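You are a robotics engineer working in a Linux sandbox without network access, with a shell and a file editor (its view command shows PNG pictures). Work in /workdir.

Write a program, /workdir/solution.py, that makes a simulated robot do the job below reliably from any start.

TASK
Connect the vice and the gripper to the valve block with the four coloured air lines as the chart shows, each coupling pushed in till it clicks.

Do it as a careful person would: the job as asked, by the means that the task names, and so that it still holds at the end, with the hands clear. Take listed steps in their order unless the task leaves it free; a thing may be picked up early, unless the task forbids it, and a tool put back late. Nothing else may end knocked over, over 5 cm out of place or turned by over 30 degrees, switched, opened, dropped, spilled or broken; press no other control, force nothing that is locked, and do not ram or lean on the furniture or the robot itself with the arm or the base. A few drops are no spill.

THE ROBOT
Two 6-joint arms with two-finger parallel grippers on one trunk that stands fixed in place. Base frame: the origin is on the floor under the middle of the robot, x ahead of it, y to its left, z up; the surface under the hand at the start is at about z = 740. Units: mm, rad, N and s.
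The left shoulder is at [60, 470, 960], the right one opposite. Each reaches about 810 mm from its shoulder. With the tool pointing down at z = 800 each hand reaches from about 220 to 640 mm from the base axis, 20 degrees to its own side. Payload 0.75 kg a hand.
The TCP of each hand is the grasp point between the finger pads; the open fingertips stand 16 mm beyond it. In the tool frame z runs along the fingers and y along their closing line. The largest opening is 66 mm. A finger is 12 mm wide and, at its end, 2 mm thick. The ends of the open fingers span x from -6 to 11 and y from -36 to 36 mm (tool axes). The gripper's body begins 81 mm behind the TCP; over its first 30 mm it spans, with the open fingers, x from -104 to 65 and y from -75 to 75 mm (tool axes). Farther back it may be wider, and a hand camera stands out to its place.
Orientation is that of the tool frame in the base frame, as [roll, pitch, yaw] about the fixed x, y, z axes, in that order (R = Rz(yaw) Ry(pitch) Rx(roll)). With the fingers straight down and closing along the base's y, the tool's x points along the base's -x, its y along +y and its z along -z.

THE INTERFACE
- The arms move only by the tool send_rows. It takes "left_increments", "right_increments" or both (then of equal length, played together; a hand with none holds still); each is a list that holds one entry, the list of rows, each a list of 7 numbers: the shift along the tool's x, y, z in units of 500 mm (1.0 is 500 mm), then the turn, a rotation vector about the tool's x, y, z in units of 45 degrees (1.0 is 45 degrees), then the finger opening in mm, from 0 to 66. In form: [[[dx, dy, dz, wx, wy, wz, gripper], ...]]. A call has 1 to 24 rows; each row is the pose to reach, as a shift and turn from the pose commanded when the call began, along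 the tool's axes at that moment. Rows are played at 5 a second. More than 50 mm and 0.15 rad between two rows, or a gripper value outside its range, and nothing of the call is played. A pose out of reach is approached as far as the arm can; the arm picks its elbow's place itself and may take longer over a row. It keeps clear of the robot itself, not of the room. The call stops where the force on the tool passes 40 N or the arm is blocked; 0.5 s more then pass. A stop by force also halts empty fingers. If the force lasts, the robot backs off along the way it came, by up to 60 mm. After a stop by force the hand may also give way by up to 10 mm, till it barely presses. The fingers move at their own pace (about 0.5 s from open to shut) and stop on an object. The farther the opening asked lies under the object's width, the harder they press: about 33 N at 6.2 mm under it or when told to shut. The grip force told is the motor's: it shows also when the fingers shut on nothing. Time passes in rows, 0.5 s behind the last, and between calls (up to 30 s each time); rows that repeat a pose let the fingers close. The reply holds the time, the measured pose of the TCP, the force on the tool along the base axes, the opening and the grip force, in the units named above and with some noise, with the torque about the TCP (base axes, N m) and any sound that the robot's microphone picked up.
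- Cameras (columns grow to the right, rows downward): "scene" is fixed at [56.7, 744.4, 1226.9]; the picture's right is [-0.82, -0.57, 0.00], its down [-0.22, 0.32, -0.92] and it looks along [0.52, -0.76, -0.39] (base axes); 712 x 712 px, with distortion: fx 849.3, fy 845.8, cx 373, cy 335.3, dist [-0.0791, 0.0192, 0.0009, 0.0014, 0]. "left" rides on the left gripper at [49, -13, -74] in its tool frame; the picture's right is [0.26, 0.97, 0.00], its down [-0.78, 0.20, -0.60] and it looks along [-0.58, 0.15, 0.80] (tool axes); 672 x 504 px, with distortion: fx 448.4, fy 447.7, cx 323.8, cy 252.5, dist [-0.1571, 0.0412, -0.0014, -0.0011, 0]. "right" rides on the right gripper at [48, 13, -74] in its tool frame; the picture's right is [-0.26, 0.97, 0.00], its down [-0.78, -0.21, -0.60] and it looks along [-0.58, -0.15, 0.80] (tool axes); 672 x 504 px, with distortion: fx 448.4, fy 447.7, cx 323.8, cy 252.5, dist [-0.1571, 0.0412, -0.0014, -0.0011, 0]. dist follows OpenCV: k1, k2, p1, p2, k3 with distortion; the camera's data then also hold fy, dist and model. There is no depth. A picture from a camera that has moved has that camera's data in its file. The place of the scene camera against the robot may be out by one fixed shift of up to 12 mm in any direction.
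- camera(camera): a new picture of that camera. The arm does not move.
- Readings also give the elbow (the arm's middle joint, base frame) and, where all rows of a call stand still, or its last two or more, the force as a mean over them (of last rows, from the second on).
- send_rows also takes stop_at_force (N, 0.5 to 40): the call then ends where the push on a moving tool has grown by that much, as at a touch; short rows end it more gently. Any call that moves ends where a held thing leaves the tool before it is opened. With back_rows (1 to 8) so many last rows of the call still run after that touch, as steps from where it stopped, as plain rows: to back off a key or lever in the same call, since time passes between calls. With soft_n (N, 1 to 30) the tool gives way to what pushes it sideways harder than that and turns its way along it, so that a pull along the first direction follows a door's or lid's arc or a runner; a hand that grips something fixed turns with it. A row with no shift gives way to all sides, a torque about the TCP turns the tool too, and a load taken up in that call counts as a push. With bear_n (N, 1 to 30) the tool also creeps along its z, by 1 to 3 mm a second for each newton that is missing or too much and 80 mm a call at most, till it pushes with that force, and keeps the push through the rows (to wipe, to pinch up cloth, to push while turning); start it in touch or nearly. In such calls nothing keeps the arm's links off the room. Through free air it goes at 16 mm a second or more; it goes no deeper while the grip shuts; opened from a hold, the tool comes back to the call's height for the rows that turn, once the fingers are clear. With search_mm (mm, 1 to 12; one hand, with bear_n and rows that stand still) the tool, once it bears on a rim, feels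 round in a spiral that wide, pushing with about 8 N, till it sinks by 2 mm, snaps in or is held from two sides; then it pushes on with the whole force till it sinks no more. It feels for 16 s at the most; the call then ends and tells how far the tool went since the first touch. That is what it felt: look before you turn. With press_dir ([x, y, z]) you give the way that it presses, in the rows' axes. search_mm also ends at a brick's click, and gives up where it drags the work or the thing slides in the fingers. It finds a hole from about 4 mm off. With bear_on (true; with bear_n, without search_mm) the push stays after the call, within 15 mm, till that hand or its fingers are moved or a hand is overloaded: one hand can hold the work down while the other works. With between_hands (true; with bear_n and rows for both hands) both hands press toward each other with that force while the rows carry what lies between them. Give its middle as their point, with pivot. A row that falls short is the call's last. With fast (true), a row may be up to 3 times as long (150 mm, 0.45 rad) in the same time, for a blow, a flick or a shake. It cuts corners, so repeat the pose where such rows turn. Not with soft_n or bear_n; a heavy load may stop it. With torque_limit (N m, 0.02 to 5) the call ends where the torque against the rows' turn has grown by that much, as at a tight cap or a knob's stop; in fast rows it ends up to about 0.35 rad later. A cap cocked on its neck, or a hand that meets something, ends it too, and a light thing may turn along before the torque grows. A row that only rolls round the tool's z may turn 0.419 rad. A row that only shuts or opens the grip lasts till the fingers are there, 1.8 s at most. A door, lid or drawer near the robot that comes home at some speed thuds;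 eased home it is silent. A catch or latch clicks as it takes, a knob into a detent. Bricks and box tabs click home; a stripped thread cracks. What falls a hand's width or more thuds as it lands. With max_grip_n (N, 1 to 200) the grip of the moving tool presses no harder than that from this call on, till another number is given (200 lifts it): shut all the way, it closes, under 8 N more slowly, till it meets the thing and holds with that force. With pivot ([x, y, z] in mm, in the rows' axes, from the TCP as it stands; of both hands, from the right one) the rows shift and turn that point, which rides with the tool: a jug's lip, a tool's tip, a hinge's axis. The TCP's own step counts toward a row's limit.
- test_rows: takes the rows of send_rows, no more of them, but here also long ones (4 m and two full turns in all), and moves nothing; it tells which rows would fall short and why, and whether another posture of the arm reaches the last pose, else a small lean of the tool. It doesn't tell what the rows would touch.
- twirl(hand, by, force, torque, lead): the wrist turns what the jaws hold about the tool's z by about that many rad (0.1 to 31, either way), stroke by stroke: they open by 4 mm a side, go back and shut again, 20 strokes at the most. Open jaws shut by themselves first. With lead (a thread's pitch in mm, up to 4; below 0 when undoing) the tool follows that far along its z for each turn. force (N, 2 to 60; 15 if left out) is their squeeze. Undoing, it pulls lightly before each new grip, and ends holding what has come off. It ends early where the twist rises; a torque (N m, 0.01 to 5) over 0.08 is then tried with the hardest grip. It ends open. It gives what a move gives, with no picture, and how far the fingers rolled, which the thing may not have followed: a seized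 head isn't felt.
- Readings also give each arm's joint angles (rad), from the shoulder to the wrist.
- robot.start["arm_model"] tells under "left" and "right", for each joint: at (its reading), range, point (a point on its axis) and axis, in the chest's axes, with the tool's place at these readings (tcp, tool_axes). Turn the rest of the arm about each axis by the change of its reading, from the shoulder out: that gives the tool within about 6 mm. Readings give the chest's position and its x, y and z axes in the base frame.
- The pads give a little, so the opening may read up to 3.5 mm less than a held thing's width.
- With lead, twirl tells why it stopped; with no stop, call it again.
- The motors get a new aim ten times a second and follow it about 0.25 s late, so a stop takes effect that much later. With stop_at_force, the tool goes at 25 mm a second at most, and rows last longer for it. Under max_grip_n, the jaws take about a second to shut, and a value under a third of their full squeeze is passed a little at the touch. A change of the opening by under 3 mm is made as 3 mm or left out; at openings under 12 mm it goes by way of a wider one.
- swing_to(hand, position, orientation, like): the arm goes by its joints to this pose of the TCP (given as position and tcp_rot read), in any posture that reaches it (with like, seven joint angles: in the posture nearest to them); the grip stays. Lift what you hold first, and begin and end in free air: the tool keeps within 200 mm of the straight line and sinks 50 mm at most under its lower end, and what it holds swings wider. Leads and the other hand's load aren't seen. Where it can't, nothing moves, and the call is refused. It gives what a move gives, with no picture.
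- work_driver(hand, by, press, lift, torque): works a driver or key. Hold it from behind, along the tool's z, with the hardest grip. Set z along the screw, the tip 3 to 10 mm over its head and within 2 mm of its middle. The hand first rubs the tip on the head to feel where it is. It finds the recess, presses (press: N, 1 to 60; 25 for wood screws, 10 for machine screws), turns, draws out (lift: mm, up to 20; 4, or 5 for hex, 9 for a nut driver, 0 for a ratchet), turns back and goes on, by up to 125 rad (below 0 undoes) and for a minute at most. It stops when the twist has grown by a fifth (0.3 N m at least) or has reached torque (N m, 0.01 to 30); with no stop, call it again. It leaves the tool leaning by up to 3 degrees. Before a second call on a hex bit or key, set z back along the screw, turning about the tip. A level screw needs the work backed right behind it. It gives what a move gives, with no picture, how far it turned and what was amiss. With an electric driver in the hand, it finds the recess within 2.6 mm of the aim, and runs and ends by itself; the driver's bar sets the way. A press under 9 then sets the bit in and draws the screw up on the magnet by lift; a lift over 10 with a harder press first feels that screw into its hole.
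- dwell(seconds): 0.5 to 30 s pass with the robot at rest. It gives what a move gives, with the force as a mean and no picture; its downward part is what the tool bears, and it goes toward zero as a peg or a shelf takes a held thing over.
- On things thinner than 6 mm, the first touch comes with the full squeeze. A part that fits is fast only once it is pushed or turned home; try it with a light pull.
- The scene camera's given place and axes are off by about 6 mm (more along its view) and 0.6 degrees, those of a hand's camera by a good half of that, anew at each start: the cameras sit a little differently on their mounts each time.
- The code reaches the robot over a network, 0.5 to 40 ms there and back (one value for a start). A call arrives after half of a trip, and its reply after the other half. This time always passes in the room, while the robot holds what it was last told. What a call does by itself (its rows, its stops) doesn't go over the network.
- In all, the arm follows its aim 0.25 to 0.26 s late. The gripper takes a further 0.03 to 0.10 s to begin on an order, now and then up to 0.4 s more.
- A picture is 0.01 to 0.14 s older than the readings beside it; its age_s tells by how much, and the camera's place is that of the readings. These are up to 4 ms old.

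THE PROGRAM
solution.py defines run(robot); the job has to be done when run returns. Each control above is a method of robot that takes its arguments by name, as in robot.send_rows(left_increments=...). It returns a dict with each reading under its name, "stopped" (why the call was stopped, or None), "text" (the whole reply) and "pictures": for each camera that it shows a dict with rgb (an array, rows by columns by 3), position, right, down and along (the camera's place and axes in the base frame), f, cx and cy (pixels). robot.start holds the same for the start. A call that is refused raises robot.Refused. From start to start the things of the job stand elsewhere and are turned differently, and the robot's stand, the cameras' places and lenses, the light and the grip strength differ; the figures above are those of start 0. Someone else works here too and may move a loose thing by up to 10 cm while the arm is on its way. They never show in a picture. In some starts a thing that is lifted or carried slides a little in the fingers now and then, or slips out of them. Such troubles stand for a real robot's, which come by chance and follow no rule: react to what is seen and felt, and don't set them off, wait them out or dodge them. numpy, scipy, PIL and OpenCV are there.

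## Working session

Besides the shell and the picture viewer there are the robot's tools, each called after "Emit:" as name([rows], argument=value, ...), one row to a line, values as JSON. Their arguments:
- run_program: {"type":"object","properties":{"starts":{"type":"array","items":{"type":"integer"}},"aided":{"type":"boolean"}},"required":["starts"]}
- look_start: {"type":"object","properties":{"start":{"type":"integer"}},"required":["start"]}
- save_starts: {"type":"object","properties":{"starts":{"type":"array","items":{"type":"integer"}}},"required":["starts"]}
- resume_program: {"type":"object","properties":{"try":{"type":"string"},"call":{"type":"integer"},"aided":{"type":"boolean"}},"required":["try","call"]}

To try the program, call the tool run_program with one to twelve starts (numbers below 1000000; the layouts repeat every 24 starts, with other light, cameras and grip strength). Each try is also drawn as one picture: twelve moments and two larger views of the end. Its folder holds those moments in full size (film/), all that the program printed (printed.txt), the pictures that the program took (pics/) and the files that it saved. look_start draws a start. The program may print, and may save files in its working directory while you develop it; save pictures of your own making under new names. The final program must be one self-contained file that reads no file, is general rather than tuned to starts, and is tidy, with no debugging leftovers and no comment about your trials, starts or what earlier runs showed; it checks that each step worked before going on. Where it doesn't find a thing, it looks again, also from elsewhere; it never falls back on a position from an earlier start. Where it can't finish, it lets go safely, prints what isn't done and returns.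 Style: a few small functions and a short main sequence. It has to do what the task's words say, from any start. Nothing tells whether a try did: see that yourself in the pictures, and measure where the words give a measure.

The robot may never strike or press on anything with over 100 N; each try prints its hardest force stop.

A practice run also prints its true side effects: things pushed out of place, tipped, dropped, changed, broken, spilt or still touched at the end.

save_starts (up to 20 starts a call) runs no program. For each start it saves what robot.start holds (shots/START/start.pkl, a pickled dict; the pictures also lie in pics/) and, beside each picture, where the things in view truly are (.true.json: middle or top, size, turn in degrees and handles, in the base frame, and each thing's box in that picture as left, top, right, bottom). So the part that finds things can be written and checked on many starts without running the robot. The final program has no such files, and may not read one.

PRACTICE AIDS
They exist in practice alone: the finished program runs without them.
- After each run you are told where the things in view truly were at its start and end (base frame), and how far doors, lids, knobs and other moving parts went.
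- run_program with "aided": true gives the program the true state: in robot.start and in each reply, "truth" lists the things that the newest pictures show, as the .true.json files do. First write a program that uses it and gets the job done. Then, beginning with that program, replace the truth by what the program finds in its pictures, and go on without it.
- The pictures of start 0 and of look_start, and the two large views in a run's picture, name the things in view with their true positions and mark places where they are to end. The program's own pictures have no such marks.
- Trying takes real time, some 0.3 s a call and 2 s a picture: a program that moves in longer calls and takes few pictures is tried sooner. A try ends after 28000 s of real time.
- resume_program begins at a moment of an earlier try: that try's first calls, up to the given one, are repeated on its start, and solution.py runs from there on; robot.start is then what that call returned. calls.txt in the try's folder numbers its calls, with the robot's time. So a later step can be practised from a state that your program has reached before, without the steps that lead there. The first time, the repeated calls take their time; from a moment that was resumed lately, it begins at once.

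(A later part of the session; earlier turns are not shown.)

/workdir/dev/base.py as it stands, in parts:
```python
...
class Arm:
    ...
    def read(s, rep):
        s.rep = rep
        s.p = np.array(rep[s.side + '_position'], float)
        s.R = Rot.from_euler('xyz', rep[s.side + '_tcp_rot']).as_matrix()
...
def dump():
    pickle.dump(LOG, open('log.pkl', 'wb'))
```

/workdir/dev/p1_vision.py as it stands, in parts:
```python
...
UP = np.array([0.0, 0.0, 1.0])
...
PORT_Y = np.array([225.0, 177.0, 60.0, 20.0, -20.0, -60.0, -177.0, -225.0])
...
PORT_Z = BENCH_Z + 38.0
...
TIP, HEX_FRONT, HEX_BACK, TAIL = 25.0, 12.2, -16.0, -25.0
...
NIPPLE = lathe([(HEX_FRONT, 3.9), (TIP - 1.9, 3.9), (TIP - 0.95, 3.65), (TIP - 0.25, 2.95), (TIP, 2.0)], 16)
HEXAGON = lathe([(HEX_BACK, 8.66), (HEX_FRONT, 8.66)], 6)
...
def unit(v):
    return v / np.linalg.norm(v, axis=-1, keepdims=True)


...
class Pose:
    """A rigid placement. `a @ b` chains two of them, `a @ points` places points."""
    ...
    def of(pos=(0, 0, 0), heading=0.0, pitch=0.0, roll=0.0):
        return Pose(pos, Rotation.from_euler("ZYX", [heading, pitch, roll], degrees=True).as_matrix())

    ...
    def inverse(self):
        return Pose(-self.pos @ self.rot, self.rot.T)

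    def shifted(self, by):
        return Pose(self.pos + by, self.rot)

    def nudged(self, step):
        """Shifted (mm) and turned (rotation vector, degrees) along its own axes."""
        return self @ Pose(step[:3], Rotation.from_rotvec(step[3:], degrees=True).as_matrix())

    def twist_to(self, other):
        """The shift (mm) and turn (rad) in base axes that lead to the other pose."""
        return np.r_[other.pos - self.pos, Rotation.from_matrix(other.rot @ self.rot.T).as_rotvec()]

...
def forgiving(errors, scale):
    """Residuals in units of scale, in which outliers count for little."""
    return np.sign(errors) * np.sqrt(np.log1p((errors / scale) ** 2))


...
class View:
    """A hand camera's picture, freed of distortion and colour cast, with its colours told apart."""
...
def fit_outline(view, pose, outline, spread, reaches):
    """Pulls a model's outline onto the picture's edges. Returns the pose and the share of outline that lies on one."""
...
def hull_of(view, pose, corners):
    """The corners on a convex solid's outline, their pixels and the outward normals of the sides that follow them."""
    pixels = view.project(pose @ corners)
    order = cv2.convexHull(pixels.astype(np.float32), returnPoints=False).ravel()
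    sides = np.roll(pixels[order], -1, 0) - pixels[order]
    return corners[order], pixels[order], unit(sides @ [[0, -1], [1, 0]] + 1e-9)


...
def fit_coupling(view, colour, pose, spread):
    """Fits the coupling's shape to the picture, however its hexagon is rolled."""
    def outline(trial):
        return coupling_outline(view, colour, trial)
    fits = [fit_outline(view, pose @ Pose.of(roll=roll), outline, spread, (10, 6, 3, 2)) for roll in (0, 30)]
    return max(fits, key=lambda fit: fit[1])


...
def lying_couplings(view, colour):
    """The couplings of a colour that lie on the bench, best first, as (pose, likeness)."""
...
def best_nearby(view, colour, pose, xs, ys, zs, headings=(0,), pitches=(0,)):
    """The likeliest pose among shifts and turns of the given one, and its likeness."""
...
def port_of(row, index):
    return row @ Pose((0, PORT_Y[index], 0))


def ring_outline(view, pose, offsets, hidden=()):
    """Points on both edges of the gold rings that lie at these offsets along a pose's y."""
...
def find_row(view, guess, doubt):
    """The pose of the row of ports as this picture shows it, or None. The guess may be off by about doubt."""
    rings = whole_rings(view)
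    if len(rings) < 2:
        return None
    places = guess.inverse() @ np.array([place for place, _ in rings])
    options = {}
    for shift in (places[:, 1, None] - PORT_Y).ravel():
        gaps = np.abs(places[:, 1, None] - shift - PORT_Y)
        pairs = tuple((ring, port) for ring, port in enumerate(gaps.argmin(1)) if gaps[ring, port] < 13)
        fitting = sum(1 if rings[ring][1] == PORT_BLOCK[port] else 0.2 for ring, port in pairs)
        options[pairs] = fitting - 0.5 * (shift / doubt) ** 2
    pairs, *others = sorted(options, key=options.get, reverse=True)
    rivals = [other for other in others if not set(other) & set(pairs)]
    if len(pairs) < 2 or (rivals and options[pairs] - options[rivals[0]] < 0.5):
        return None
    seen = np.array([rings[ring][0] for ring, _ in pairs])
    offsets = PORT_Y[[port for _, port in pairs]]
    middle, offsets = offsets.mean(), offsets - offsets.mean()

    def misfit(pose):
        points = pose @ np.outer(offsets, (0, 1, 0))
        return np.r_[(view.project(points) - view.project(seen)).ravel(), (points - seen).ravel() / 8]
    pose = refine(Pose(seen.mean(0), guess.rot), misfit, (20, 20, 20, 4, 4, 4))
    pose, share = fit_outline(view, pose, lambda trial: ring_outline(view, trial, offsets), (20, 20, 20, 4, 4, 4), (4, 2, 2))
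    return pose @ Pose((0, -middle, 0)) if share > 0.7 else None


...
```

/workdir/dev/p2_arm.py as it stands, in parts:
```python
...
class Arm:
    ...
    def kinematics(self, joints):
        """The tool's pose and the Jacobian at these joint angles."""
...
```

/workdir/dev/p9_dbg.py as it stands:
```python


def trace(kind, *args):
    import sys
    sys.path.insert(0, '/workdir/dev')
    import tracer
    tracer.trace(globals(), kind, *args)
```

View /workdir/v/a.png

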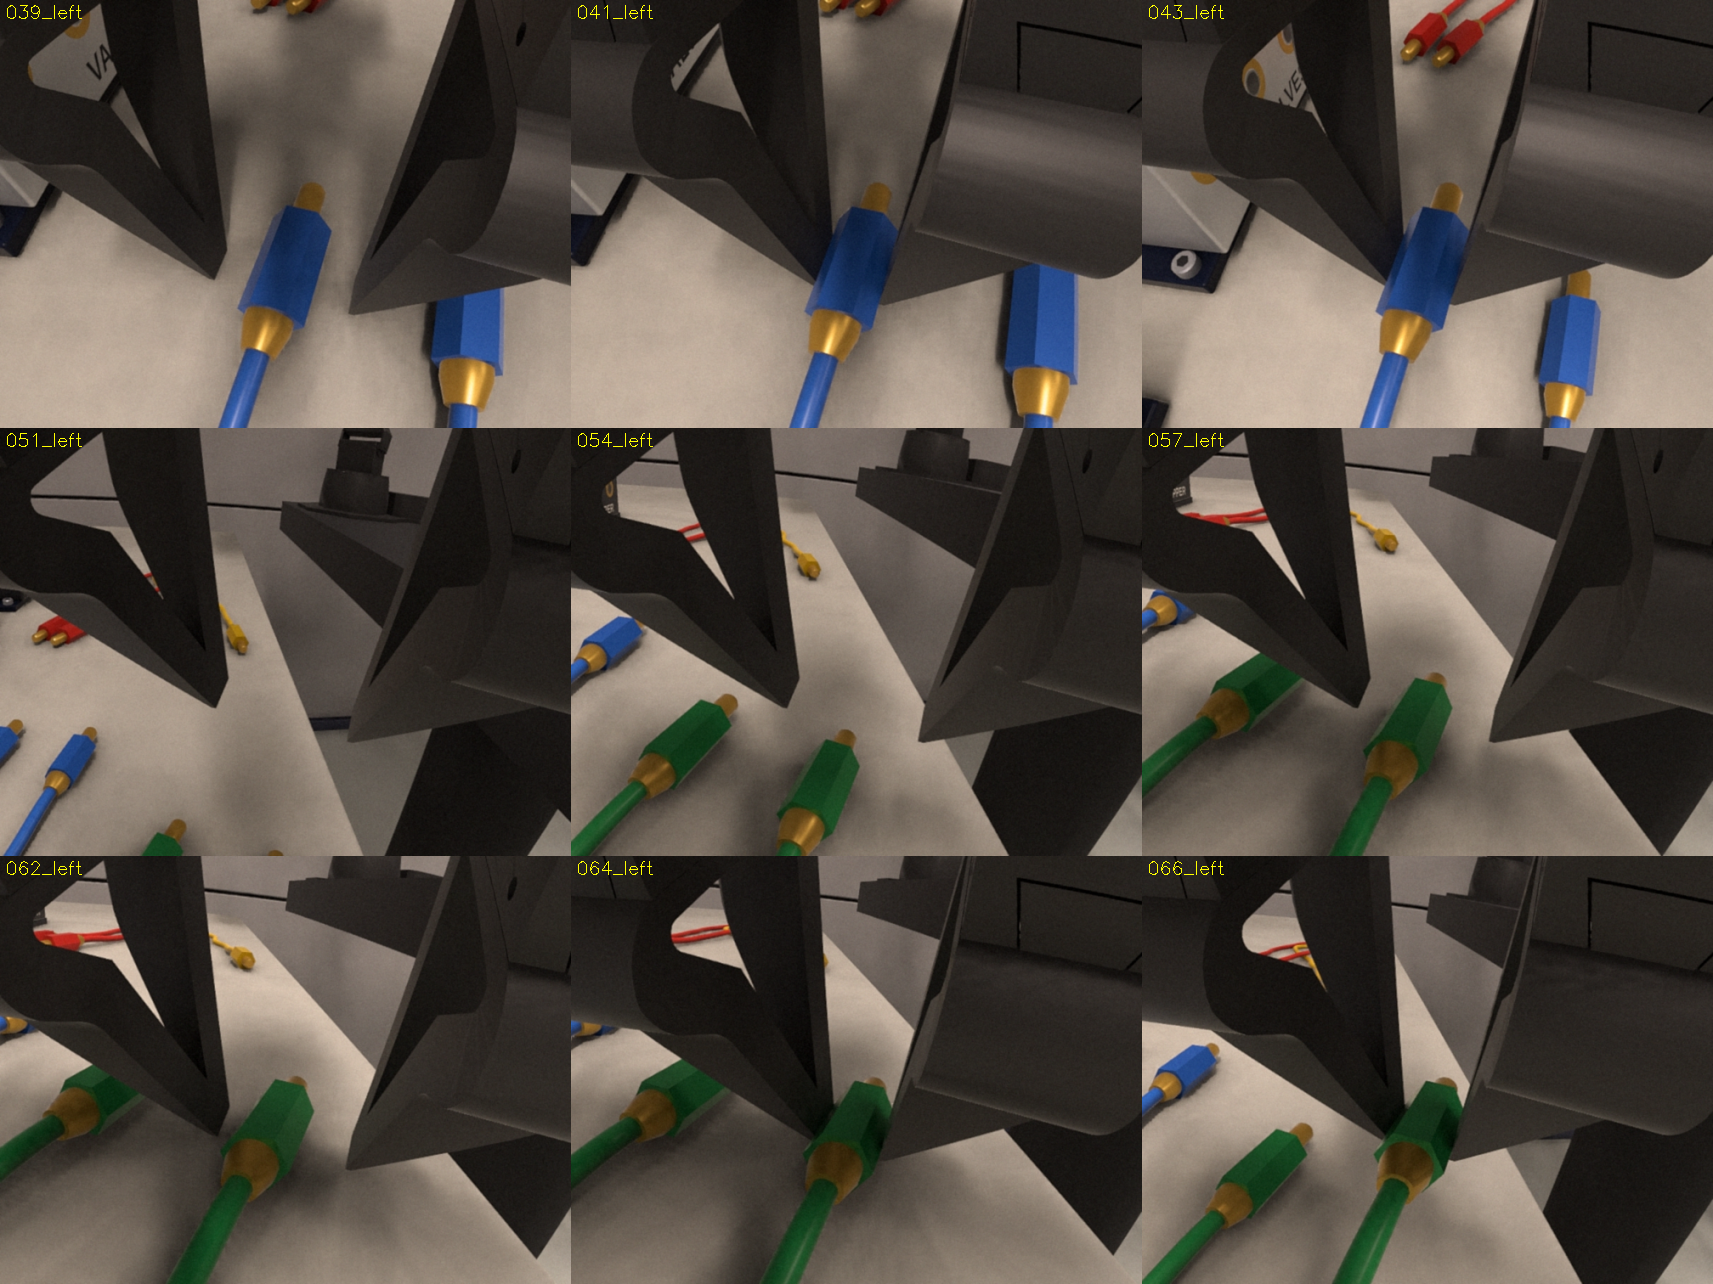

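```bash
cd /workdir && cat > dev/t10.py <<'E'
import pickle,sys,numpy as np
exec(open('dev/p1_vision.py').read()); exec(open('dev/p2_arm.py').read())
np.set_printoptions(suppress=True,linewidth=200,precision=1)
def fk(model,q):
    a=Arm.__new__(Arm); a.model=model; a.chest=np.array([0,0,959.9]); return a.kinematics(q)
for s in (8,14,20,23):
    data,model=pickle.load(open(f'runs/007_start{s}/data.pkl','rb'))
    obs=[]
    for side,q,p,R,rp,rR,n in data:
        T=Pose(p,R); row=Pose(rp,rR)
        # local anchor: the port group nearest to the tool
        loc=row.inverse()@p; y=min((200,0,-200),key=lambda y:abs(y-loc[1]))
        obs.append((side,q,T,T.inverse()@row,y,fk(model[side],q)[1],n))
    def res(x,show=False):
        row=Pose.of((x[0],x[1],PORT_Z),x[2]); out=[]
        for side,q,T,rel,y,J,n in obs:
            k=3 if side=='left' else 15
            tw=J@np.radians(x[k:k+6])
            true=Pose(T.pos+tw[:3],Rotation.from_rotvec(tw[3:]).as_matrix()@T.rot).nudged(x[k+6:k+12])
            A=Pose((0,y,0)); e=(row@A).twist_to(true@rel@A)
            out.append(np.r_[e[:3]/1.5,np.degrees(e[3:])/1.0])
            if show: print('  ',side,n,y,e[:3],np.degrees(e[3:]))
        sp=np.tile([1.5]*6+[3]*3+[.4]*3,2)
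        return np.r_[np.ravel(out),x[3:]/sp]
    x0=np.zeros(27); x0[0]=500
    f=least_squares(res,x0); print(s,f.x[:3],'\n',f.x[3:15],'\n',f.x[15:]); res(f.x,True)
E
python3 dev/t10.py
```

```text
8 [545.2 102.1   0.6] 
 [-0.6 -0.1  0.2  0.3  0.5 -1.8  0.2  0.3  3.8  0.  -0.2  0.1] 
 [ 2.   1.2 -1.2 -5.1 -1.7 -1.5  1.9  2.7  5.2  0.4 -0.8 -0.1]
   left 4 0 [ 0.5 -0.5  0. ] [-0.2 -0.7  0.1]
   left 2 200 [ 1.2 -0.   1.2] [-0.5  1.8 -0.6]
   left 2 200 [-0.2  0.2 -0.4] [-0.3  1.8 -0.5]
   left 2 200 [0.3 0.6 0.4] [0.2 2.4 0.3]
   left 3 0 [-0.7  0.2 -0.4] [ 0.2 -0.3  0.6]
   left 4 0 [-0.9 -0.5  0.6] [0.2 0.  0.7]
   left 3 0 [-0.3  0.3 -0.3] [-0.3 -0.5  0.1]
   right 2 -200 [0.6 0.3 1.8] [1.  2.1 0.9]
   right 2 -200 [-0.3 -0.6  0.1] [0.6 2.5 0.6]
   right 2 -200 [-0.4  0.9 -0.4] [0.4 3.2 0.4]
   right 3 0 [ 0.2 -1.  -0.5] [ 0.1 -0.1 -0.7]
14 [452.2 -48.7  -0. ] 
 [-1.4  0.5 -0.6  2.8 -0.8 -0.1 -1.5  4.2  7.3  0.2 -0.7  0. ] 
 [-0.7 -0.  -0.   1.9 -1.7 -0.2 -0.5 -2.7  5.1 -0.1 -0.6 -0. ]
   left 4 0 [ 1.9 -0.1  0.5] [ 0.2  0.3 -0.2]
   left 2 200 [-0.  -1.   1.9] [ 0.1  1.6 -0.5]
   left 2 200 [-1.5  0.1  0.6] [ 0.2  1.9 -0.5]
   left 2 200 [-0.8 -0.9  0.4] [0.4 2.2 0.2]
   left 3 0 [-0.1 -0.3 -0.7] [0.4 0.7 0.4]
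   left 4 0 [ 0.4 -0.4 -0.3] [0.5 1.  0.5]
   left 3 0 [ 0.1  1.1 -0.5] [-0.1  0.4 -0. ]
   right 5 0 [ 1.2 -0.5  0.1] [ 0.  -0.4  0.3]
   right 2 -200 [-0.1  0.3  2. ] [0.1 2.1 0.5]
   right 2 -200 [-1.2 -0.2  0.7] [0.  2.6 0.5]
   right 2 -200 [-1.   1.  -0.1] [-0.4  2.5 -0.5]
   right 2 0 [ 0.3  0.7 -0.2] [-0.1 -0.2 -0.2]
   right 5 0 [ 0.5  0.5 -0.5] [-0.3  0.5 -0.5]
   right 3 0 [ 0.4 -0.4 -0.3] [ 0.3 -0.2  0. ]
20 [551.   -6.3  -0.7] 
 [-1.1 -0.1 -0.2  4.1 -1.4  1.  -1.   1.4  4.3  0.3 -0.4 -0.1] 
 [-1.1  0.1 -0.1  0.4  1.3  0.9  1.2 -1.5  4.2 -0.  -0.4  0.1]
   left 5 0 [ 1.2 -0.7 -0.3] [-0.1 -0.  -0.2]
   left 2 200 [-0.2 -0.6  2. ] [0.2 1.5 0. ]
   left 2 200 [-1.7  0.4  0.9] [ 0.2  1.8 -0.2]
   left 2 200 [-0.7 -0.   1.4] [0.7 2.  0.4]
   left 3 0 [ 0.   0.  -0.9] [ 0.5 -0.7  0.3]
   left 5 0 [ 0.4 -1.4 -0.2] [ 0.3 -0.   0.4]
   left 4 0 [ 1.1  0.8 -1.4] [ 0.2 -0.4  0.1]
   right 4 0 [1.4 1.5 0.4] [ 0.1 -1.  -0. ]
   right 2 -200 [-0.1  0.5  1.8] [0.  2.  0.1]
   right 2 -200 [-1.9 -0.6  0.3] [0.1 2.4 0.4]
   right 2 -200 [-0.6 -0.6  1.2] [-0.3  3.  -0.3]
   right 3 0 [ 0.  -0.1 -0.9] [-0.4 -0.8 -0.5]
   right 5 0 [ 0.2  0.7 -0.2] [-0.2  0.3 -0.5]
   right 3 0 [ 1.1  0.1 -1.4] [ 0.1 -0.9 -0.1]
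23 [556.4  -3.3   0.1] 
 [-1.3 -0.1  0.   3.1 -2.3 -4.9  0.6  1.1  2.3  0.2 -0.2  0.3] 
 [-0.1  0.8 -0.7 -2.4 -2.  -0.5  1.1 -1.5  4.9 -0.3 -0.3 -0. ]
   left 4 0 [ 1.6 -0.1 -0. ] [-0.2  0.1  0.3]
   left 2 200 [1.  0.3 1.3] [-0.4  1.1 -0.5]
   left 2 200 [-1.1  0.5 -0. ] [-0.1  1.5 -0.3]
   left 2 200 [-0.5 -0.3  1.6] [0.1 1.3 0.3]
   left 3 0 [-0.3  0.4 -1.1] [0.2 0.2 0.6]
   left 5 0 [-1.2 -1.5  0.3] [-0.1  0.7  0.6]
   left 3 0 [ 0.4  0.  -1. ] [ 0.2 -0.4  0.7]
   right 2 -200 [0.8 0.2 1.9] [0.4 1.  0.7]
   right 2 -200 [-0.9 -0.1 -0.5] [0.1 1.4 0.5]
   right 3 -200 [-0.7  0.5  0.1] [-0.6  1.  -0.9]
   right 3 0 [ 0.6 -0.6 -0.8] [-0.4  0.4 -0.7]
   right 3 0 [0.6 0.2 0.5] [-0.3  0.4 -0.9]
   right 2 -200 [-0.4  0.5  0. ] [-0.1  1.   0.5]
```

```bash
cd /workdir && cat > dev/p2_arm.py <<'E'


# ---------------------------------------------------------------- arms

JOINTS = [0, 1, 3, 4, 5, 6]
PLAY = np.array([0.003, 0.014, 0.008, 0.003, 0.004, 0.004])  # how far friction makes each joint trail its command
FINGERS_DOWN = np.diag([-1.0, 1.0, -1.0])


def tool_pose(pos, heading, lean, roll=0.0):
    """The tool with its camera behind it, its fingers leaning forward by lean, rolled about the heading."""
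    return Pose(pos, Rotation.from_euler("ZXY", [heading, roll, -lean], degrees=True).as_matrix() @ FINGERS_DOWN)


class Arm:
    """One arm. Its poses are true ones: the motors' readings, mended by the bias that the survey finds."""

    def __init__(self, robot, side):
        self.robot, self.side = robot, side
        self.sign = 1 if side == "left" else -1
        self.model = robot.start["arm_model"][side]
        self.chest = Pose(robot.start["chest position"], np.transpose(robot.start["chest axes"]))
        self.shoulder = self.chest @ self.model["point"][1]
        self.bias, self.camera_shift = np.zeros(6), np.zeros(3)
        self.play, self.lead = PLAY.copy(), np.zeros(6)
        self.opening = 66.0
        self.take_reading(robot.start)

    def take_reading(self, reply):
        def value(name):
            return np.array(reply[f"{self.side}_{name}"], float)
        self.read = Pose(value("position"), Rotation.from_euler("xyz", value("tcp_rot")).as_matrix())
        self.joints = self.solve(self.read, value("joint angles")[JOINTS])
        self.force, self.width = value("force"), float(value("width"))
        self.stopped, self.text = reply["stopped"], reply["text"]

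    @property
    def pose(self):
        return self.kinematics(self.joints + self.bias)[0]

    def look(self):
        view = View(self.robot.camera(camera=self.side)["pictures"][self.side])
        view.camera = self.pose @ (self.read.inverse() @ view.camera).shifted(self.camera_shift)
        return view

    def kinematics(self, joints):
        """The tool's pose and the Jacobian at these joint angles."""
        moved, axes, points = self.chest, [], []
        for joint, angle in zip(JOINTS, joints):
            axis, point = unit(np.array(self.model["axis"][joint])), np.array(self.model["point"][joint])
            axes.append(moved.rot @ axis)
            points.append(moved @ point)
            turn = cv2.Rodrigues(axis * (angle - self.model["at"][joint]))[0]
            moved = moved @ Pose(point - turn @ point, turn)
        tool = moved @ Pose(self.model["tcp"], Rotation.from_matrix(np.transpose(self.model["tool_axes"])).as_matrix())
        return tool, np.vstack([np.cross(axes, tool.pos - points).T, np.transpose(axes)])

    def solve(self, pose, joints):
        """The joint angles near the given ones that put the tool at this pose."""
        weights = np.array([1, 1, 1, 200, 200, 200])
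        for _ in range(3):
            tool, jacobian = self.kinematics(joints)
            jacobian, gap = jacobian * weights[:, None], tool.twist_to(pose) * weights
            joints = joints + np.linalg.solve(jacobian.T @ jacobian + 25 * np.eye(6), jacobian.T @ gap)
        return joints

    def angles_of(self, pose):
        """Heading, roll and lean of a tool pose; the heading is counted the way round that the wrist can turn."""
        heading, roll, pitch = Rotation.from_matrix(pose.rot @ FINGERS_DOWN).as_euler("ZXY", degrees=True)
        outward = np.degrees(np.arctan2(*(pose @ (0, 0, -200) - self.shoulder)[1::-1]))
        return np.array([outward + (heading - outward + 180) % 360 - 180, roll, -pitch]), outward

    def stretch(self, pose):
        """How far the wrist is from the shoulder in this pose."""
        return np.linalg.norm(pose @ (0, 0, -200) - self.shoulder)

    def reaches(self, pose, margin=0.0):
        (heading, _, _), outward = self.angles_of(pose)
        return 250 < self.stretch(pose) < 592 - margin and abs(heading - outward) < 160 - margin

    def send(self, commands, **options):
        """Plays joint commands as rows."""
        origin = self.kinematics(self.joints + self.lead)[0].inverse()
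        steps = [origin @ self.kinematics(command)[0] for command in commands]
        rows = [[*step.pos / 500, *Rotation.from_matrix(step.rot).as_rotvec() / (np.pi / 4), self.opening] for step in steps]
        self.take_reading(self.robot.send_rows(**{f"{self.side}_increments": [np.array(rows).tolist()]}, **options))
        self.lead = commands[-1] - self.joints

    def follow(self, poses, **options):
        """Goes through the poses, each joint's command leading it by its play."""
        joints, lead, commands = self.joints, self.lead, []
        for pose in poses:
            following = self.solve(pose, joints + self.bias) - self.bias
            share = np.clip(np.abs(following - joints) / 0.001, 0, 1)
            lead = lead + share * (self.play * np.sign(following - joints) - lead)
            joints = following
            commands.append(joints + lead)
        before = self.joints
        self.send(commands, **options)
        done = self.joints - before
        self.lead = np.where(np.abs(done) > 0.004, lead, np.clip(self.lead, -self.play, self.play))

    def move(self, target, pace=30.0, **options):
        """Goes to the target along a straight line. Tells whether nothing stopped it."""
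        for _ in range(4):
            start, end = (np.r_[pose.pos, self.angles_of(pose)[0]] for pose in (self.pose, target))
            count = int(np.ceil(max(np.linalg.norm((end - start)[:3]) / pace, np.abs(end - start)[3:].sum() / 5, 1)))
            shares = np.r_[np.arange(1, count), count - 0.25, count] / count
            way = [start + (end - start) * share for share in shares]
            self.follow([tool_pose(w[:3], w[3], w[5], w[4]) for w in way[:24]], **options)
            if self.stopped or len(way) <= 24:
                break
        trace("move", self, target)  #DBG
        return not self.stopped

    def grip(self, opening):
        self.opening = float(opening)
        self.send([self.joints + self.lead] * 3)
E
cat > dev/x2.py <<'E'


def run(robot):
    import pickle
    rng = np.random.default_rng(1)
    arms = [Arm(robot, 'left'), Arm(robot, 'right')]
    out = []
    for arm in arms:
        raw = np.array(robot.start[arm.side + '_joint angles'])[JOINTS]
        print(np.round(arm.joints - raw, 4), np.round(arm.kinematics(raw)[0].twist_to(arm.read), 3))
        arm.move(tool_pose((300, 330 * arm.sign, 1000), 0, 0))
    for arm in arms[:1]:
        s = arm.sign
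        for k, p in enumerate([tool_pose((380, 200 * s, 860), 0, 15), tool_pose((380, -40 * s, 860), 0, 15, -30 * s), tool_pose((300, 120 * s, 860), -90 * s, 15), tool_pose((390, 50 * s, 860), -90 * s, 15)]):
            arm.move(p)
            centre = arm.joints + arm.lead
            cmd = centre
            for i in range(22):
                if i % 11 < 5: new = centre + rng.choice([-1, 1], 6) * rng.uniform(0.02, 0.035, 6) * [.6, 1, 1, .6, .6, .6]; n = 2
                elif i % 11 < 10: new = cmd + np.sign(arm.lead) * 0 + d * rng.uniform(0.001, 0.006, 6); n = 2
                else: new = cmd; n = 6
                if i % 11 < 5: d = np.sign(new - cmd)
                arm.send([cmd + (new - cmd) * 0.75] + [new] * (n - 1))
                cmd = new
                out.append((arm.side, k, i, cmd, arm.joints, arm.force))
            arm.lead = np.clip(arm.lead, -arm.play, arm.play)
        arm.move(tool_pose((300, 330 * arm.sign, 1000), 0, 0))
    pickle.dump(out, open('data.pkl', 'wb'))
E
cat dev/p1_vision.py dev/p2_arm.py dev/x2.py dev/p9_dbg.py > solution.py
python3 - <<'E'
import json,glob,pickle,numpy as np
zs=[];ch=[]
for s in range(24):
    st=pickle.load(open(f'/workdir/shots/{s}/start.pkl','rb')); ch.append(np.r_[st['chest position'],np.ravel(st['chest axes'])[[1,2,5]]])
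print(np.min(ch,0),np.max(ch,0))
print(open(glob.glob('/workdir/shots/3/pics/*scene*.true.json')[0]).read()[:700])
E
```

```text
[-3.000e-01 -2.000e-01  9.597e+02  0.000e+00  0.000e+00  0.000e+00] [3.000e-01 2.000e-01 9.602e+02 4.000e-04 0.000e+00 0.000e+00]
{"time_s": 0.0, "things": [{"name": "blue air line", "centre": [456.0, 235.0, 744.0], "corners": [[423.0, 118.0, 747.0], [471.0, 115.0, 747.0], [490.0, 334.0, 743.0], [448.0, 340.0, 743.0]], "top_z": 747.0, "box": [146, 516, 381, 677]}, {"name": "blue coupling", "centre": [421.0, 96.0, 747.0], "size": [15.0, 17.0, 50.0], "yaw": 21.0, "tilt": 90, "foot_top_z": [740.0, 755.0], "box": [374, 510, 412, 540]}, {"name": "blue coupling", "centre": [469.0, 92.0, 747.0], "size": [15.0, 17.0, 50.0], "yaw": 101.0, "tilt": 90, "foot_top_z": [740.0, 755.0], "box": [332, 494, 370, 524]}, {"name": "yellow air line", "centre": [339.0, -287.0, 744.0], "corners": [[318.0, -394.0, 743.0], [348.0, -393.0, 743.0]
```

Emit:
run_program(starts=[0,1,8])

```text
start 0: the program ran to its end; ended at 109 s after 95 calls; force stops 0; side effects: none; picture: runs/008_start0/film.png
truly, at the start (base frame, mm): blue air line middle [469.0, 235.0, 744.0]; blue coupling middle [417.0, 100.0, 747.0], turned 53.0 degrees; blue coupling middle [465.0, 90.0, 747.0], turned 92.0 degrees; yellow air line middle [363.0, -189.0, 744.0]; yellow coupling middle [312.0, -61.0, 747.0], turned 19.0 degrees; yellow coupling middle [356.0, -39.0, 747.0], turned 98.0 degrees; red air line middle [424.0, -206.0, 746.0]; red coupling middle [467.0, -72.0, 747.0], turned 161.0 degrees; red coupling middle [489.0, -79.0, 747.0], turned 154.0 degrees; green air line middle [409.0, 307.0, 744.0]; green coupling middle [325.0, 190.0, 747.0],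 turned 82.0 degrees; green coupling middle [368.0, 169.0, 747.0], turned 51.0 degrees
truly, at the end (base frame, mm): blue air line middle [469.0, 235.0, 744.0]; blue coupling middle [417.0, 100.0, 747.0], turned 53.0 degrees; blue coupling middle [465.0, 90.0, 747.0], turned 92.0 degrees; yellow air line middle [363.0, -189.0, 744.0]; yellow coupling middle [312.0, -61.0, 747.0], turned 19.0 degrees; yellow coupling middle [356.0, -39.0, 747.0], turned 98.0 degrees; red air line middle [424.0, -206.0, 746.0]; red coupling middle [467.0, -72.0, 747.0], turned 161.0 degrees; red coupling middle [489.0, -79.0, 747.0], turned 154.0 degrees; green air line middle [409.0, 307.0, 744.0]; green coupling middle [325.0, 190.0, 747.0], turned 82.0 degrees; green coupling middle [368.0, 169.0, 747.0], turned 51.0 degrees
[-0.0003 -0.0006 -0.0006  0.0003  0.0005 -0.0001] [-0.001  0.125  0.414 -0.001 -0.     0.   ]
[ 0.  0. -0. -0. -0.  0.] [ 0.1  0.2  0.1 -0.  -0.   0. ]

start 1: the program ran to its end; ended at 111 s after 95 calls; force stops 0; side effects: none; picture: runs/008_start1/film.png
truly, at the start (base frame, mm): blue air line middle [466.0, 274.0, 744.0]; blue coupling middle [399.0, 146.0, 747.0], turned 46.0 degrees; blue coupling middle [445.0, 131.0, 747.0], turned 85.0 degrees; yellow air line middle [291.0, -245.0, 744.0]; yellow coupling middle [306.0, -101.0, 747.0], turned -10.0 degrees; yellow coupling middle [352.0, -114.0, 747.0], turned 11.0 degrees; red air line middle [499.0, -247.0, 744.0]; red coupling middle [449.0, -113.0, 747.0], turned 107.0 degrees; red coupling middle [496.0, -104.0, 747.0], turned 104.0 degrees; green air line middle [271.0, 114.0, 742.0]; green coupling middle [326.0, -19.0, 747.0], turned -136.0 degrees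; green coupling middle [367.0, 7.0, 747.0], turned -155.0 degrees
truly, at the end (base frame, mm): blue air line middle [466.0, 274.0, 744.0]; blue coupling middle [399.0, 146.0, 747.0], turned 46.0 degrees; blue coupling middle [445.0, 131.0, 747.0], turned 85.0 degrees; yellow air line middle [291.0, -245.0, 744.0]; yellow coupling middle [306.0, -101.0, 747.0], turned -10.0 degrees; yellow coupling middle [352.0, -114.0, 747.0], turned 11.0 degrees; red air line middle [499.0, -247.0, 744.0]; red coupling middle [449.0, -113.0, 747.0], turned 107.0 degrees; red coupling middle [496.0, -104.0, 747.0], turned 104.0 degrees; green air line middle [271.0, 114.0, 742.0]; green coupling middle [326.0, -19.0, 747.0], turned -136.0 degrees; green coupling middle [367.0, 7.0, 747.0], turned -155.0 degrees
[-0.0013  0.0004 -0.0003 -0.0005 -0.0004 -0.0017] [ 0.583  0.254 -0.06   0.    -0.001 -0.   ]
[-0. -0.  0.  0. -0. -0.] [ 0.3 -0.2 -0.1  0.  -0.   0. ]

start 8: the program ran to its end; ended at 109 s after 95 calls; force stops 0; side effects: none; picture: runs/008_start8/film.png
truly, at the start (base frame, mm): blue air line middle [431.0, 375.0, 744.0]; blue coupling middle [422.0, 231.0, 747.0], turned 71.0 degrees; blue coupling middle [470.0, 236.0, 747.0], turned 109.0 degrees; yellow air line middle [353.0, -106.0, 747.0]; yellow coupling middle [298.0, 27.0, 748.0], turned -95.0 degrees; yellow coupling middle [349.0, 38.0, 748.0], turned -98.0 degrees; red air line middle [337.0, -66.0, 745.0]; red coupling middle [409.0, 59.0, 747.0], turned 24.0 degrees; red coupling middle [449.0, 25.0, 748.0], turned -129.0 degrees; green air line middle [374.0, 308.0, 744.0]; green coupling middle [333.0, 183.0, 747.0], turned 26.0 degrees; green coupling middle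 [376.0, 162.0, 747.0], turned 83.0 degrees
truly, at the end (base frame, mm): blue air line middle [431.0, 375.0, 744.0]; blue coupling middle [422.0, 231.0, 747.0], turned 71.0 degrees; blue coupling middle [470.0, 236.0, 747.0], turned 109.0 degrees; yellow air line middle [353.0, -106.0, 747.0]; yellow coupling middle [298.0, 27.0, 748.0], turned -95.0 degrees; yellow coupling middle [349.0, 38.0, 748.0], turned -98.0 degrees; red air line middle [337.0, -66.0, 745.0]; red coupling middle [409.0, 59.0, 747.0], turned 24.0 degrees; red coupling middle [449.0, 25.0, 748.0], turned -129.0 degrees; green air line middle [374.0, 308.0, 744.0]; green coupling middle [333.0, 183.0, 747.0], turned 26.0 degrees; green coupling middle [376.0, 162.0, 747.0], turned 83.0 degrees
[-0.0003 -0.0001  0.      0.0005 -0.001  -0.0007] [ 0.136 -0.125  0.004 -0.001 -0.    -0.   ]
[ 0. -0.  0. -0.  0.  0.] [-0.2  0.   0.6  0.  -0.   0. ]
```

```bash
cd /workdir && cat > dev/t11.py <<'E'
import pickle,numpy as np
np.set_printoptions(suppress=True,linewidth=200,precision=1)
for s in (0,1,8):
    d=pickle.load(open(f'runs/008_start{s}/data.pkl','rb'))
    for k in range(4):
        r=[x for x in d if x[1]==k]
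        cmd=np.array([x[3] for x in r]); q=np.array([x[4] for x in r]); lead=(cmd-q)*1000
        sg=np.sign(np.diff(cmd,axis=0,prepend=cmd[:1])); dq=np.diff(q,axis=0,prepend=q[:1])*1000
        big=np.array([x[2]%11<5 for x in r]); P=[];S=[];N=[]
        for j in range(6):
            m=big&(np.abs(dq[:,j])>8)
            A=np.c_[np.ones(m.sum()),sg[m,j]]; c=np.linalg.lstsq(A,lead[m,j],rcond=None)[0]; P.append(c[1]); N.append(np.std(lead[m,j]-A@c))
        print(s,k,'play',np.array(P),'scatter',np.array(N))
    if s==0:
        for i in range(22): print(i,np.diff(cmd,axis=0,prepend=cmd[:1])[i]*1000,dq[i],lead[i])
E
python3 dev/t11.py
```

```text
0 0 play [ 3.  12.1  7.5  1.8  2.6  4.2] scatter [1.5 2.4 2.8 3.1 2.4 3.8]
0 1 play [ 0.5 15.   8.6  3.4  4.2  5.4] scatter [1.1 0.3 4.9 4.3 6.  4. ]
0 2 play [ 1.6 12.5  8.   1.7  3.7  3. ] scatter [1.4 2.8 1.6 3.6 2.6 1. ]
0 3 play [-0.5 14.5  8.6  4.1  1.1  2.8] scatter [1.5 2.4 5.  0.5 1.1 1.5]
0 [0. 0. 0. 0. 0. 0.] [0. 0. 0. 0. 0. 0.] [ -2.5 -11.1   7.6   2.5 -13.7  -3.9]
1 [33.4 -9.8 49.4  1.4 -0.3 -6.8] [31.  -0.3 31.9  2.7 -4.3 -9.4] [ -0.1 -20.5  25.    1.3  -9.7  -1.3]
2 [-0.1 63.8  8.1  1.6 40.8 39. ] [ 0.7 33.3 15.2  2.1 36.7 31.2] [-0.9 10.  17.9  0.7 -5.5  6.5]
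3 [  5.6 -55.7 -56.  -32.2  -5.6 -39.2] [  2.9 -22.  -46.3 -24.7   0.3 -31. ] [  1.7 -23.7   8.2  -6.7 -11.3  -1.7]
4 [-36.8   0.8  57.2  -1.7   2.5   0. ] [-36.4  -3.9  42.7  -2.5   0.4  -7.3] [  1.3 -19.   22.7  -5.9  -9.2   5.6]
5 [-5.6  5.4  1.7 -5.   4.4  3.1] [-0.9 -0.4 12.2 -6.4 -1.   3.8] [ -3.4 -13.2  12.2  -4.5  -3.9   4.8]
6 [-1.1  1.8  4.7 -1.4  2.6  2.3] [-5.2 -0.5  4.9  0.2 -0.1 -0.9] [  0.6 -10.8  12.   -6.1  -1.2   8.1]
7 [-4.7  2.8  1.4 -2.9  2.6  4.6] [-0.4  0.1  0.2 -4.4  7.4  6.1] [-3.7 -8.1 13.3 -4.5 -6.   6.6]
8 [-2.6  4.5  3.7 -5.4  4.7  3. ] [-2.7 -0.1  1.3 -5.8  0.8  2.4] [-3.6 -3.5 15.7 -4.2 -2.1  7.2]
9 [-3.4  3.4  5.4 -1.7  3.1  3.7] [-6.  -0.2  3.4 -0.6  3.2  3.9] [-1.  -0.  17.6 -5.3 -2.2  7. ]
10 [0. 0. 0. 0. 0. 0.] [-0.2  0.6 -0.2 -0.3  2.1  1.9] [-0.8 -0.6 17.8 -5.  -4.3  5.1]
11 [ 18.6 -22.7 -75.1  47.7 -15.9 -10.9] [ 21.   -6.6 -55.1  40.6  -9.7  -1.4] [ -3.2 -16.7  -2.2   2.1 -10.5  -4.3]
12 [ 36.7   9.7  57.3   3.  -38.7  31.6] [ 35.5  -0.2  40.7   5.1 -41.4  25.8] [-2.1 -6.9 14.4 -0.1 -7.8  1.5]
13 [-40.   48.2  -9.   -7.6  40.3   0.4] [-40.2  35.4  -1.3  -7.5  40.    0.3] [-1.9  5.8  6.7 -0.1 -7.5  1.6]
14 [ 36.8 -52.9 -46.6   0.7 -32.8 -31.5] [ 34.5 -28.6 -36.4   3.6 -32.2 -28.7] [  0.4 -18.4  -3.6  -3.   -8.1  -1.2]
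15 [ -1.1   3.4  -4.7 -30.5  -3.8  26.5] [  0.5   1.2 -16.9 -27.8   1.1  20.7] [ -1.1 -16.2   8.7  -5.6 -13.1   4.6]
16 [-3.2  5.4 -2.9 -3.5 -5.7  2.2] [-1.8 -0.8  0.4 -2.5 -4.7  1.7] [ -2.5 -10.1   5.3  -6.7 -14.    5.1]
17 [-4.6  3.4 -4.9 -2.8 -3.7  2.8] [-2.8 -0.1 -4.1 -9.1 -6.4  4.2] [ -4.3  -6.6   4.5  -0.3 -11.3   3.7]
18 [-5.3  5.6 -4.2 -5.9 -4.7  5.2] [-4.4 -0.1 -2.4 -5.6 -9.   8.3] [-5.3 -0.9  2.8 -0.6 -7.   0.5]
19 [-5.5  2.4 -5.9 -3.  -3.5  1.9] [-10.3  -1.4  -6.2   1.1  -1.1  -2.3] [-0.5  2.8  3.  -4.7 -9.3  4.7]
20 [-5.1  2.7 -4.4 -2.1 -2.8  2.9] [-1.3  1.  -3.2 -5.5 -5.1  4.3] [-4.3  4.5  1.8 -1.2 -6.9  3.3]
21 [0. 0. 0. 0. 0. 0.] [-0.8  0.3 -0.9  2.  -0.7 -1.7] [-3.4  4.2  2.7 -3.2 -6.3  5. ]
1 0 play [ 3.6 10.9  6.2  4.4  4.2  5.8] scatter [2.1 3.3 2.3 2.8 2.4 2.8]
1 1 play [ 0.8 15.5  6.7  0.1  2.6  0.1] scatter [2.  0.1 1.7 4.2 3.8 5.7]
1 2 play [ 0.5 12.7  4.2  4.1  5.   4.1] scatter [1.2 3.  1.5 3.5 3.2 3.6]
1 3 play [-2.  15.5  8.6  5.4 -0.   3.7] scatter [1.5 2.  7.4 1.1 4.6 4.2]
8 0 play [ 1.9 11.6  6.   3.3  4.2  0.7] scatter [1.7 1.5 1.8 1.4 3.8 3.6]
8 1 play [ 0.5 15.1  5.4  2.1  2.9  2.9] scatter [1.2 1.6 4.1 4.4 2.4 4. ]
8 2 play [ 0.5 12.5  5.4  4.5  6.3  4.7] scatter [0.2 0.5 0.5 2.9 2.5 3.4]
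8 3 play [ 1.1 15.   5.6  1.   3.8  0.2] scatter [1.6 1.2 3.8 1.3 2.1 2. ]
```

```bash
cd /workdir && python3 - <<'E'
import re
s=open('dev/p2_arm.py').read()
s=s.replace("PLAY = np.array([0.003, 0.014, 0.008, 0.003, 0.004, 0.004])","PLAY = np.array([0.0015, 0.013, 0.0065, 0.003, 0.0035, 0.0035])")
s=s.replace("        self.play, self.lead = PLAY.copy(), np.zeros(6)\n        self.opening = 66.0\n","        self.lead, self.opening = np.zeros(6), 66.0\n").replace("self.play","PLAY")
s=s.replace('''        view.camera = self.pose @ (self.read.inverse() @ view.camera).shifted(self.camera_shift)
''','''        self.mount = self.read.inverse() @ view.camera
        view.camera = self.pose @ self.mount.shifted(self.camera_shift)
''')
s+='''
    def press(self, direction, force, rows=8, **options):
        """Pushes along a direction with a force."""
        self.send([self.joints + self.lead] * rows, bear_n=force, press_dir=(direction @ self.read.rot).tolist(), **options)
        self.lead = np.zeros(6)
        trace("move", self, self.pose)  #DBG
'''
open('dev/p2_arm.py','w').write(s)
s=open('dev/p1_vision.py').read()
s=s.replace('''    """The pose of the row of ports as this picture shows it, or None. The guess may be off by about doubt."""''','''    """The pose of the row of ports as this picture shows it and the middle of the seen ports' offsets, or None."""''')
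s=s.replace("    return pose @ Pose((0, -middle, 0)) if share > 0.7 else None","    return (pose, middle) if share > 0.7 else None")
open('dev/p1_vision.py','w').write(s)
E
cat > dev/p3_survey.py <<'E'


# ---------------------------------------------------------------- survey

# Places in the row's frame from which an arm looks at the ports: back, aside, up, heading, lean, roll (left arm's signs).
STATIONS = [(140, 0, 110, 0, 10, -10), (130, 200, 100, 0, 15, 0), (90, 230, 30, -30, 25, 10), (90, 150, 30, 40, 15, 0),
            (75, 40, 25, 0, 20, -30), (90, 70, 35, -40, 15, -5)]


def calibrate(arms, sightings, row):
    """Finds the row's place and each arm's joint and camera errors that best explain all sightings of the row."""
    spread = np.r_[np.radians([1.2, 0.8, 0.8, 3, 2, 3]), 2.5, 2.5, 3]

    def misfit(x):
        place = Pose.of((*row.pos[:2] + x[:2], PORT_Z), row.heading + x[2])
        for arm, errors in zip(arms, x[3:].reshape(2, 9) * spread):
            arm.bias, arm.camera_shift = errors[:6], errors[6:]
        gaps = [x[3:], place.heading / 3]
        for arm, joints, seen, middle in sightings:
            camera = arm.kinematics(joints + arm.bias)[0] @ arm.mount.shifted(arm.camera_shift)
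            gap = (place @ Pose((0, middle, 0))).twist_to(camera @ seen)
            gaps.append(forgiving(np.r_[gap[:3] / (np.linalg.norm(seen.pos) / 130), np.degrees(gap[3:]) / (0.7, 1.5, 0.7)], 2) * 2)
        return np.hstack(gaps), place
    fit = least_squares(lambda x: misfit(x)[0], np.zeros(21), ftol=1e-4, max_nfev=25)
    trace("cal", np.round(fit.x[3:].reshape(2, 9) * spread * ([57.3] * 6 + [1] * 3), 1).tolist(), misfit(fit.x)[1], fit.cost)  #DBG
    return misfit(fit.x)[1]


def park(arm):
    arm.move(arm.pose.shifted(UP * max(0.0, 930 - arm.pose.pos[2])))
    arm.move(tool_pose((290, 330 * arm.sign, 1000), 0, 0))


def survey(arms):
    """Looks at the ports from afar and then from near. Returns the row's pose, or None."""
    row, sightings = Pose((500, 0, PORT_Z)), []

    def sight(arm, pose, doubt):
        arm.move(pose)
        view = arm.look()
        found = find_row(view, row, doubt)
        trace("pic", "row", view, [], [found[0] @ Pose((0, y - found[1], 0)) for y in PORT_Y] if found else [], *(found or []))  #DBG
        if found:
            sightings.append((arm, arm.joints, view.camera.inverse() @ found[0], found[1]))
        return found

    for arm in arms:
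        if not any(sight(arm, tool_pose((x, y * arm.sign, 970), 0, 0), 100) for x, y in ((330, 170), (290, 120), (370, 220))):
            return None
        park(arm)
    row = calibrate(arms, sightings, row)
    for arm in arms:
        for back, aside, up, heading, lean, roll in STATIONS:
            pose = tool_pose(row @ (-back, aside * arm.sign, up), row.heading + heading * arm.sign, lean, roll * arm.sign)
            if arm.reaches(pose) and sight(arm, pose, 12):
                row = calibrate(arms, sightings, row)
        park(arm)
    import pickle; pickle.dump(([(a.side, j, s.pos, s.rot, m, a.mount.pos, a.mount.rot) for a, j, s, m in sightings], arms[0].robot.start['arm_model']), open('data.pkl', 'wb'))  #DBG
    return row
E
cat > dev/x3.py <<'E'


def grasp_pose(coupling, lean, along=-3.0):
    pos = coupling @ (along, 0, 0)
    reach = 16 * np.cos(np.radians(lean)) + 11 * np.sin(np.radians(lean))
    return tool_pose((*pos[:2], pos[2] - 7.5 + reach), coupling.heading, lean)


def level(pose):
    return Pose.of(pose.pos, pose.heading)


def see_lying(arm, colour, near):
    view = arm.look()
    found = [f for f in lying_couplings(view, colour) if np.linalg.norm(f[0].pos - near) < 40]
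    pose = min(found, key=lambda f: np.linalg.norm(f[0].pos - near))[0]
    pose, share = fit_coupling(view, colour, pose, (3, 3, 3, 10, 3, 4))
    trace('pic', 'lying', view, [pose], [], pose, share)
    return level(pose)


def see_held(arm, view, colour, held):
    pose, like = best_nearby(view, colour, arm.pose @ held, np.arange(-6, 6.1), np.arange(-2, 2.1), np.arange(-3, 3.1, 1.5), pitches=(-8, 0, 8))
    pose, share = fit_coupling(view, colour, pose, (3, 2, 3, 15, 6, 2))
    seen = arm.pose.inverse() @ pose
    y = unit(np.cross(np.cross(seen.axis, (0, 1, 0)), seen.axis))
    return Pose(seen.pos, np.c_[seen.axis, y, np.cross(seen.axis, y)]), share, pose


def run(robot):
    arms = [Arm(robot, 'left'), Arm(robot, 'right')]
    row = survey(arms)
    arm = arms[0]; colour = 'blue'; lean = 18
    c = [t['centre'] for t in robot.start['truth'] if t['name'] == 'blue coupling']
    c = Pose.of(min(c, key=lambda p: p[0]), -95)
    arm.opening = 32
    for h in (70, 25, 8):
        arm.move(grasp_pose(c, lean).shifted(UP * h))
        c = see_lying(arm, colour, c.pos)
    arm.move(grasp_pose(c, lean), 5)
    held = arm.pose.inverse() @ c
    arm.grip(0)
    arm.move(arm.pose.shifted(UP * 70))
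    v = arm.look(); held, share, pose = see_held(arm, v, colour, held); trace('pic', 'held', v, [pose], [], held, share)
    port = port_of(row, 1)
    def aim(gap): return port @ Pose((-TIP - gap, 0, 0)) @ held.inverse()
    arm.move(aim(70).shifted(UP * 50))
    arm.move(aim(60))
    for gap in (35, 20, 10, 3):
        arm.move(aim(gap), 8)
        v = arm.look(); held, share, pose = see_held(arm, v, colour, held)
        hulls = [hull_of(v, pose, part) for part in (NIPPLE, HEXAGON)]
        port, s2 = fit_outline(v, port, lambda t: ring_outline(v, t, [0], hulls), (3, 3, 3, .1, .1, .1), (10, 5, 2, 2))
        trace('pic', 'plug', v, [pose], [port], held, share, port, s2, 'tip', port.inverse() @ (pose @ (TIP, 0, 0)), 'axis', port.rot.T @ pose.axis)
    arm.press(port.axis, 25, search_mm=4)
    print(arm.text)
    v = arm.look(); held, share, pose = see_held(arm, v, colour, held)
    trace('pic', 'pressed', v, [pose], [port], held, share, 'tip', port.inverse() @ (pose @ (TIP, 0, 0)), 'axis', port.rot.T @ pose.axis)
    arm.grip(28)
    v = arm.look(); held, share, pose = see_held(arm, v, colour, held)
    trace('pic', 'open', v, [pose], [port], held, share, 'tip', port.inverse() @ (pose @ (TIP, 0, 0)), 'axis', port.rot.T @ pose.axis)
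    arm.move(arm.pose.shifted(UP * 60 - port.axis * 20))
    v = arm.look(); trace('pic', 'after', v, [pose], [port])
    park(arm)
E
cat dev/p1_vision.py dev/p2_arm.py dev/p3_survey.py dev/x3.py dev/p9_dbg.py > solution.py
```

```text
(no output)
```

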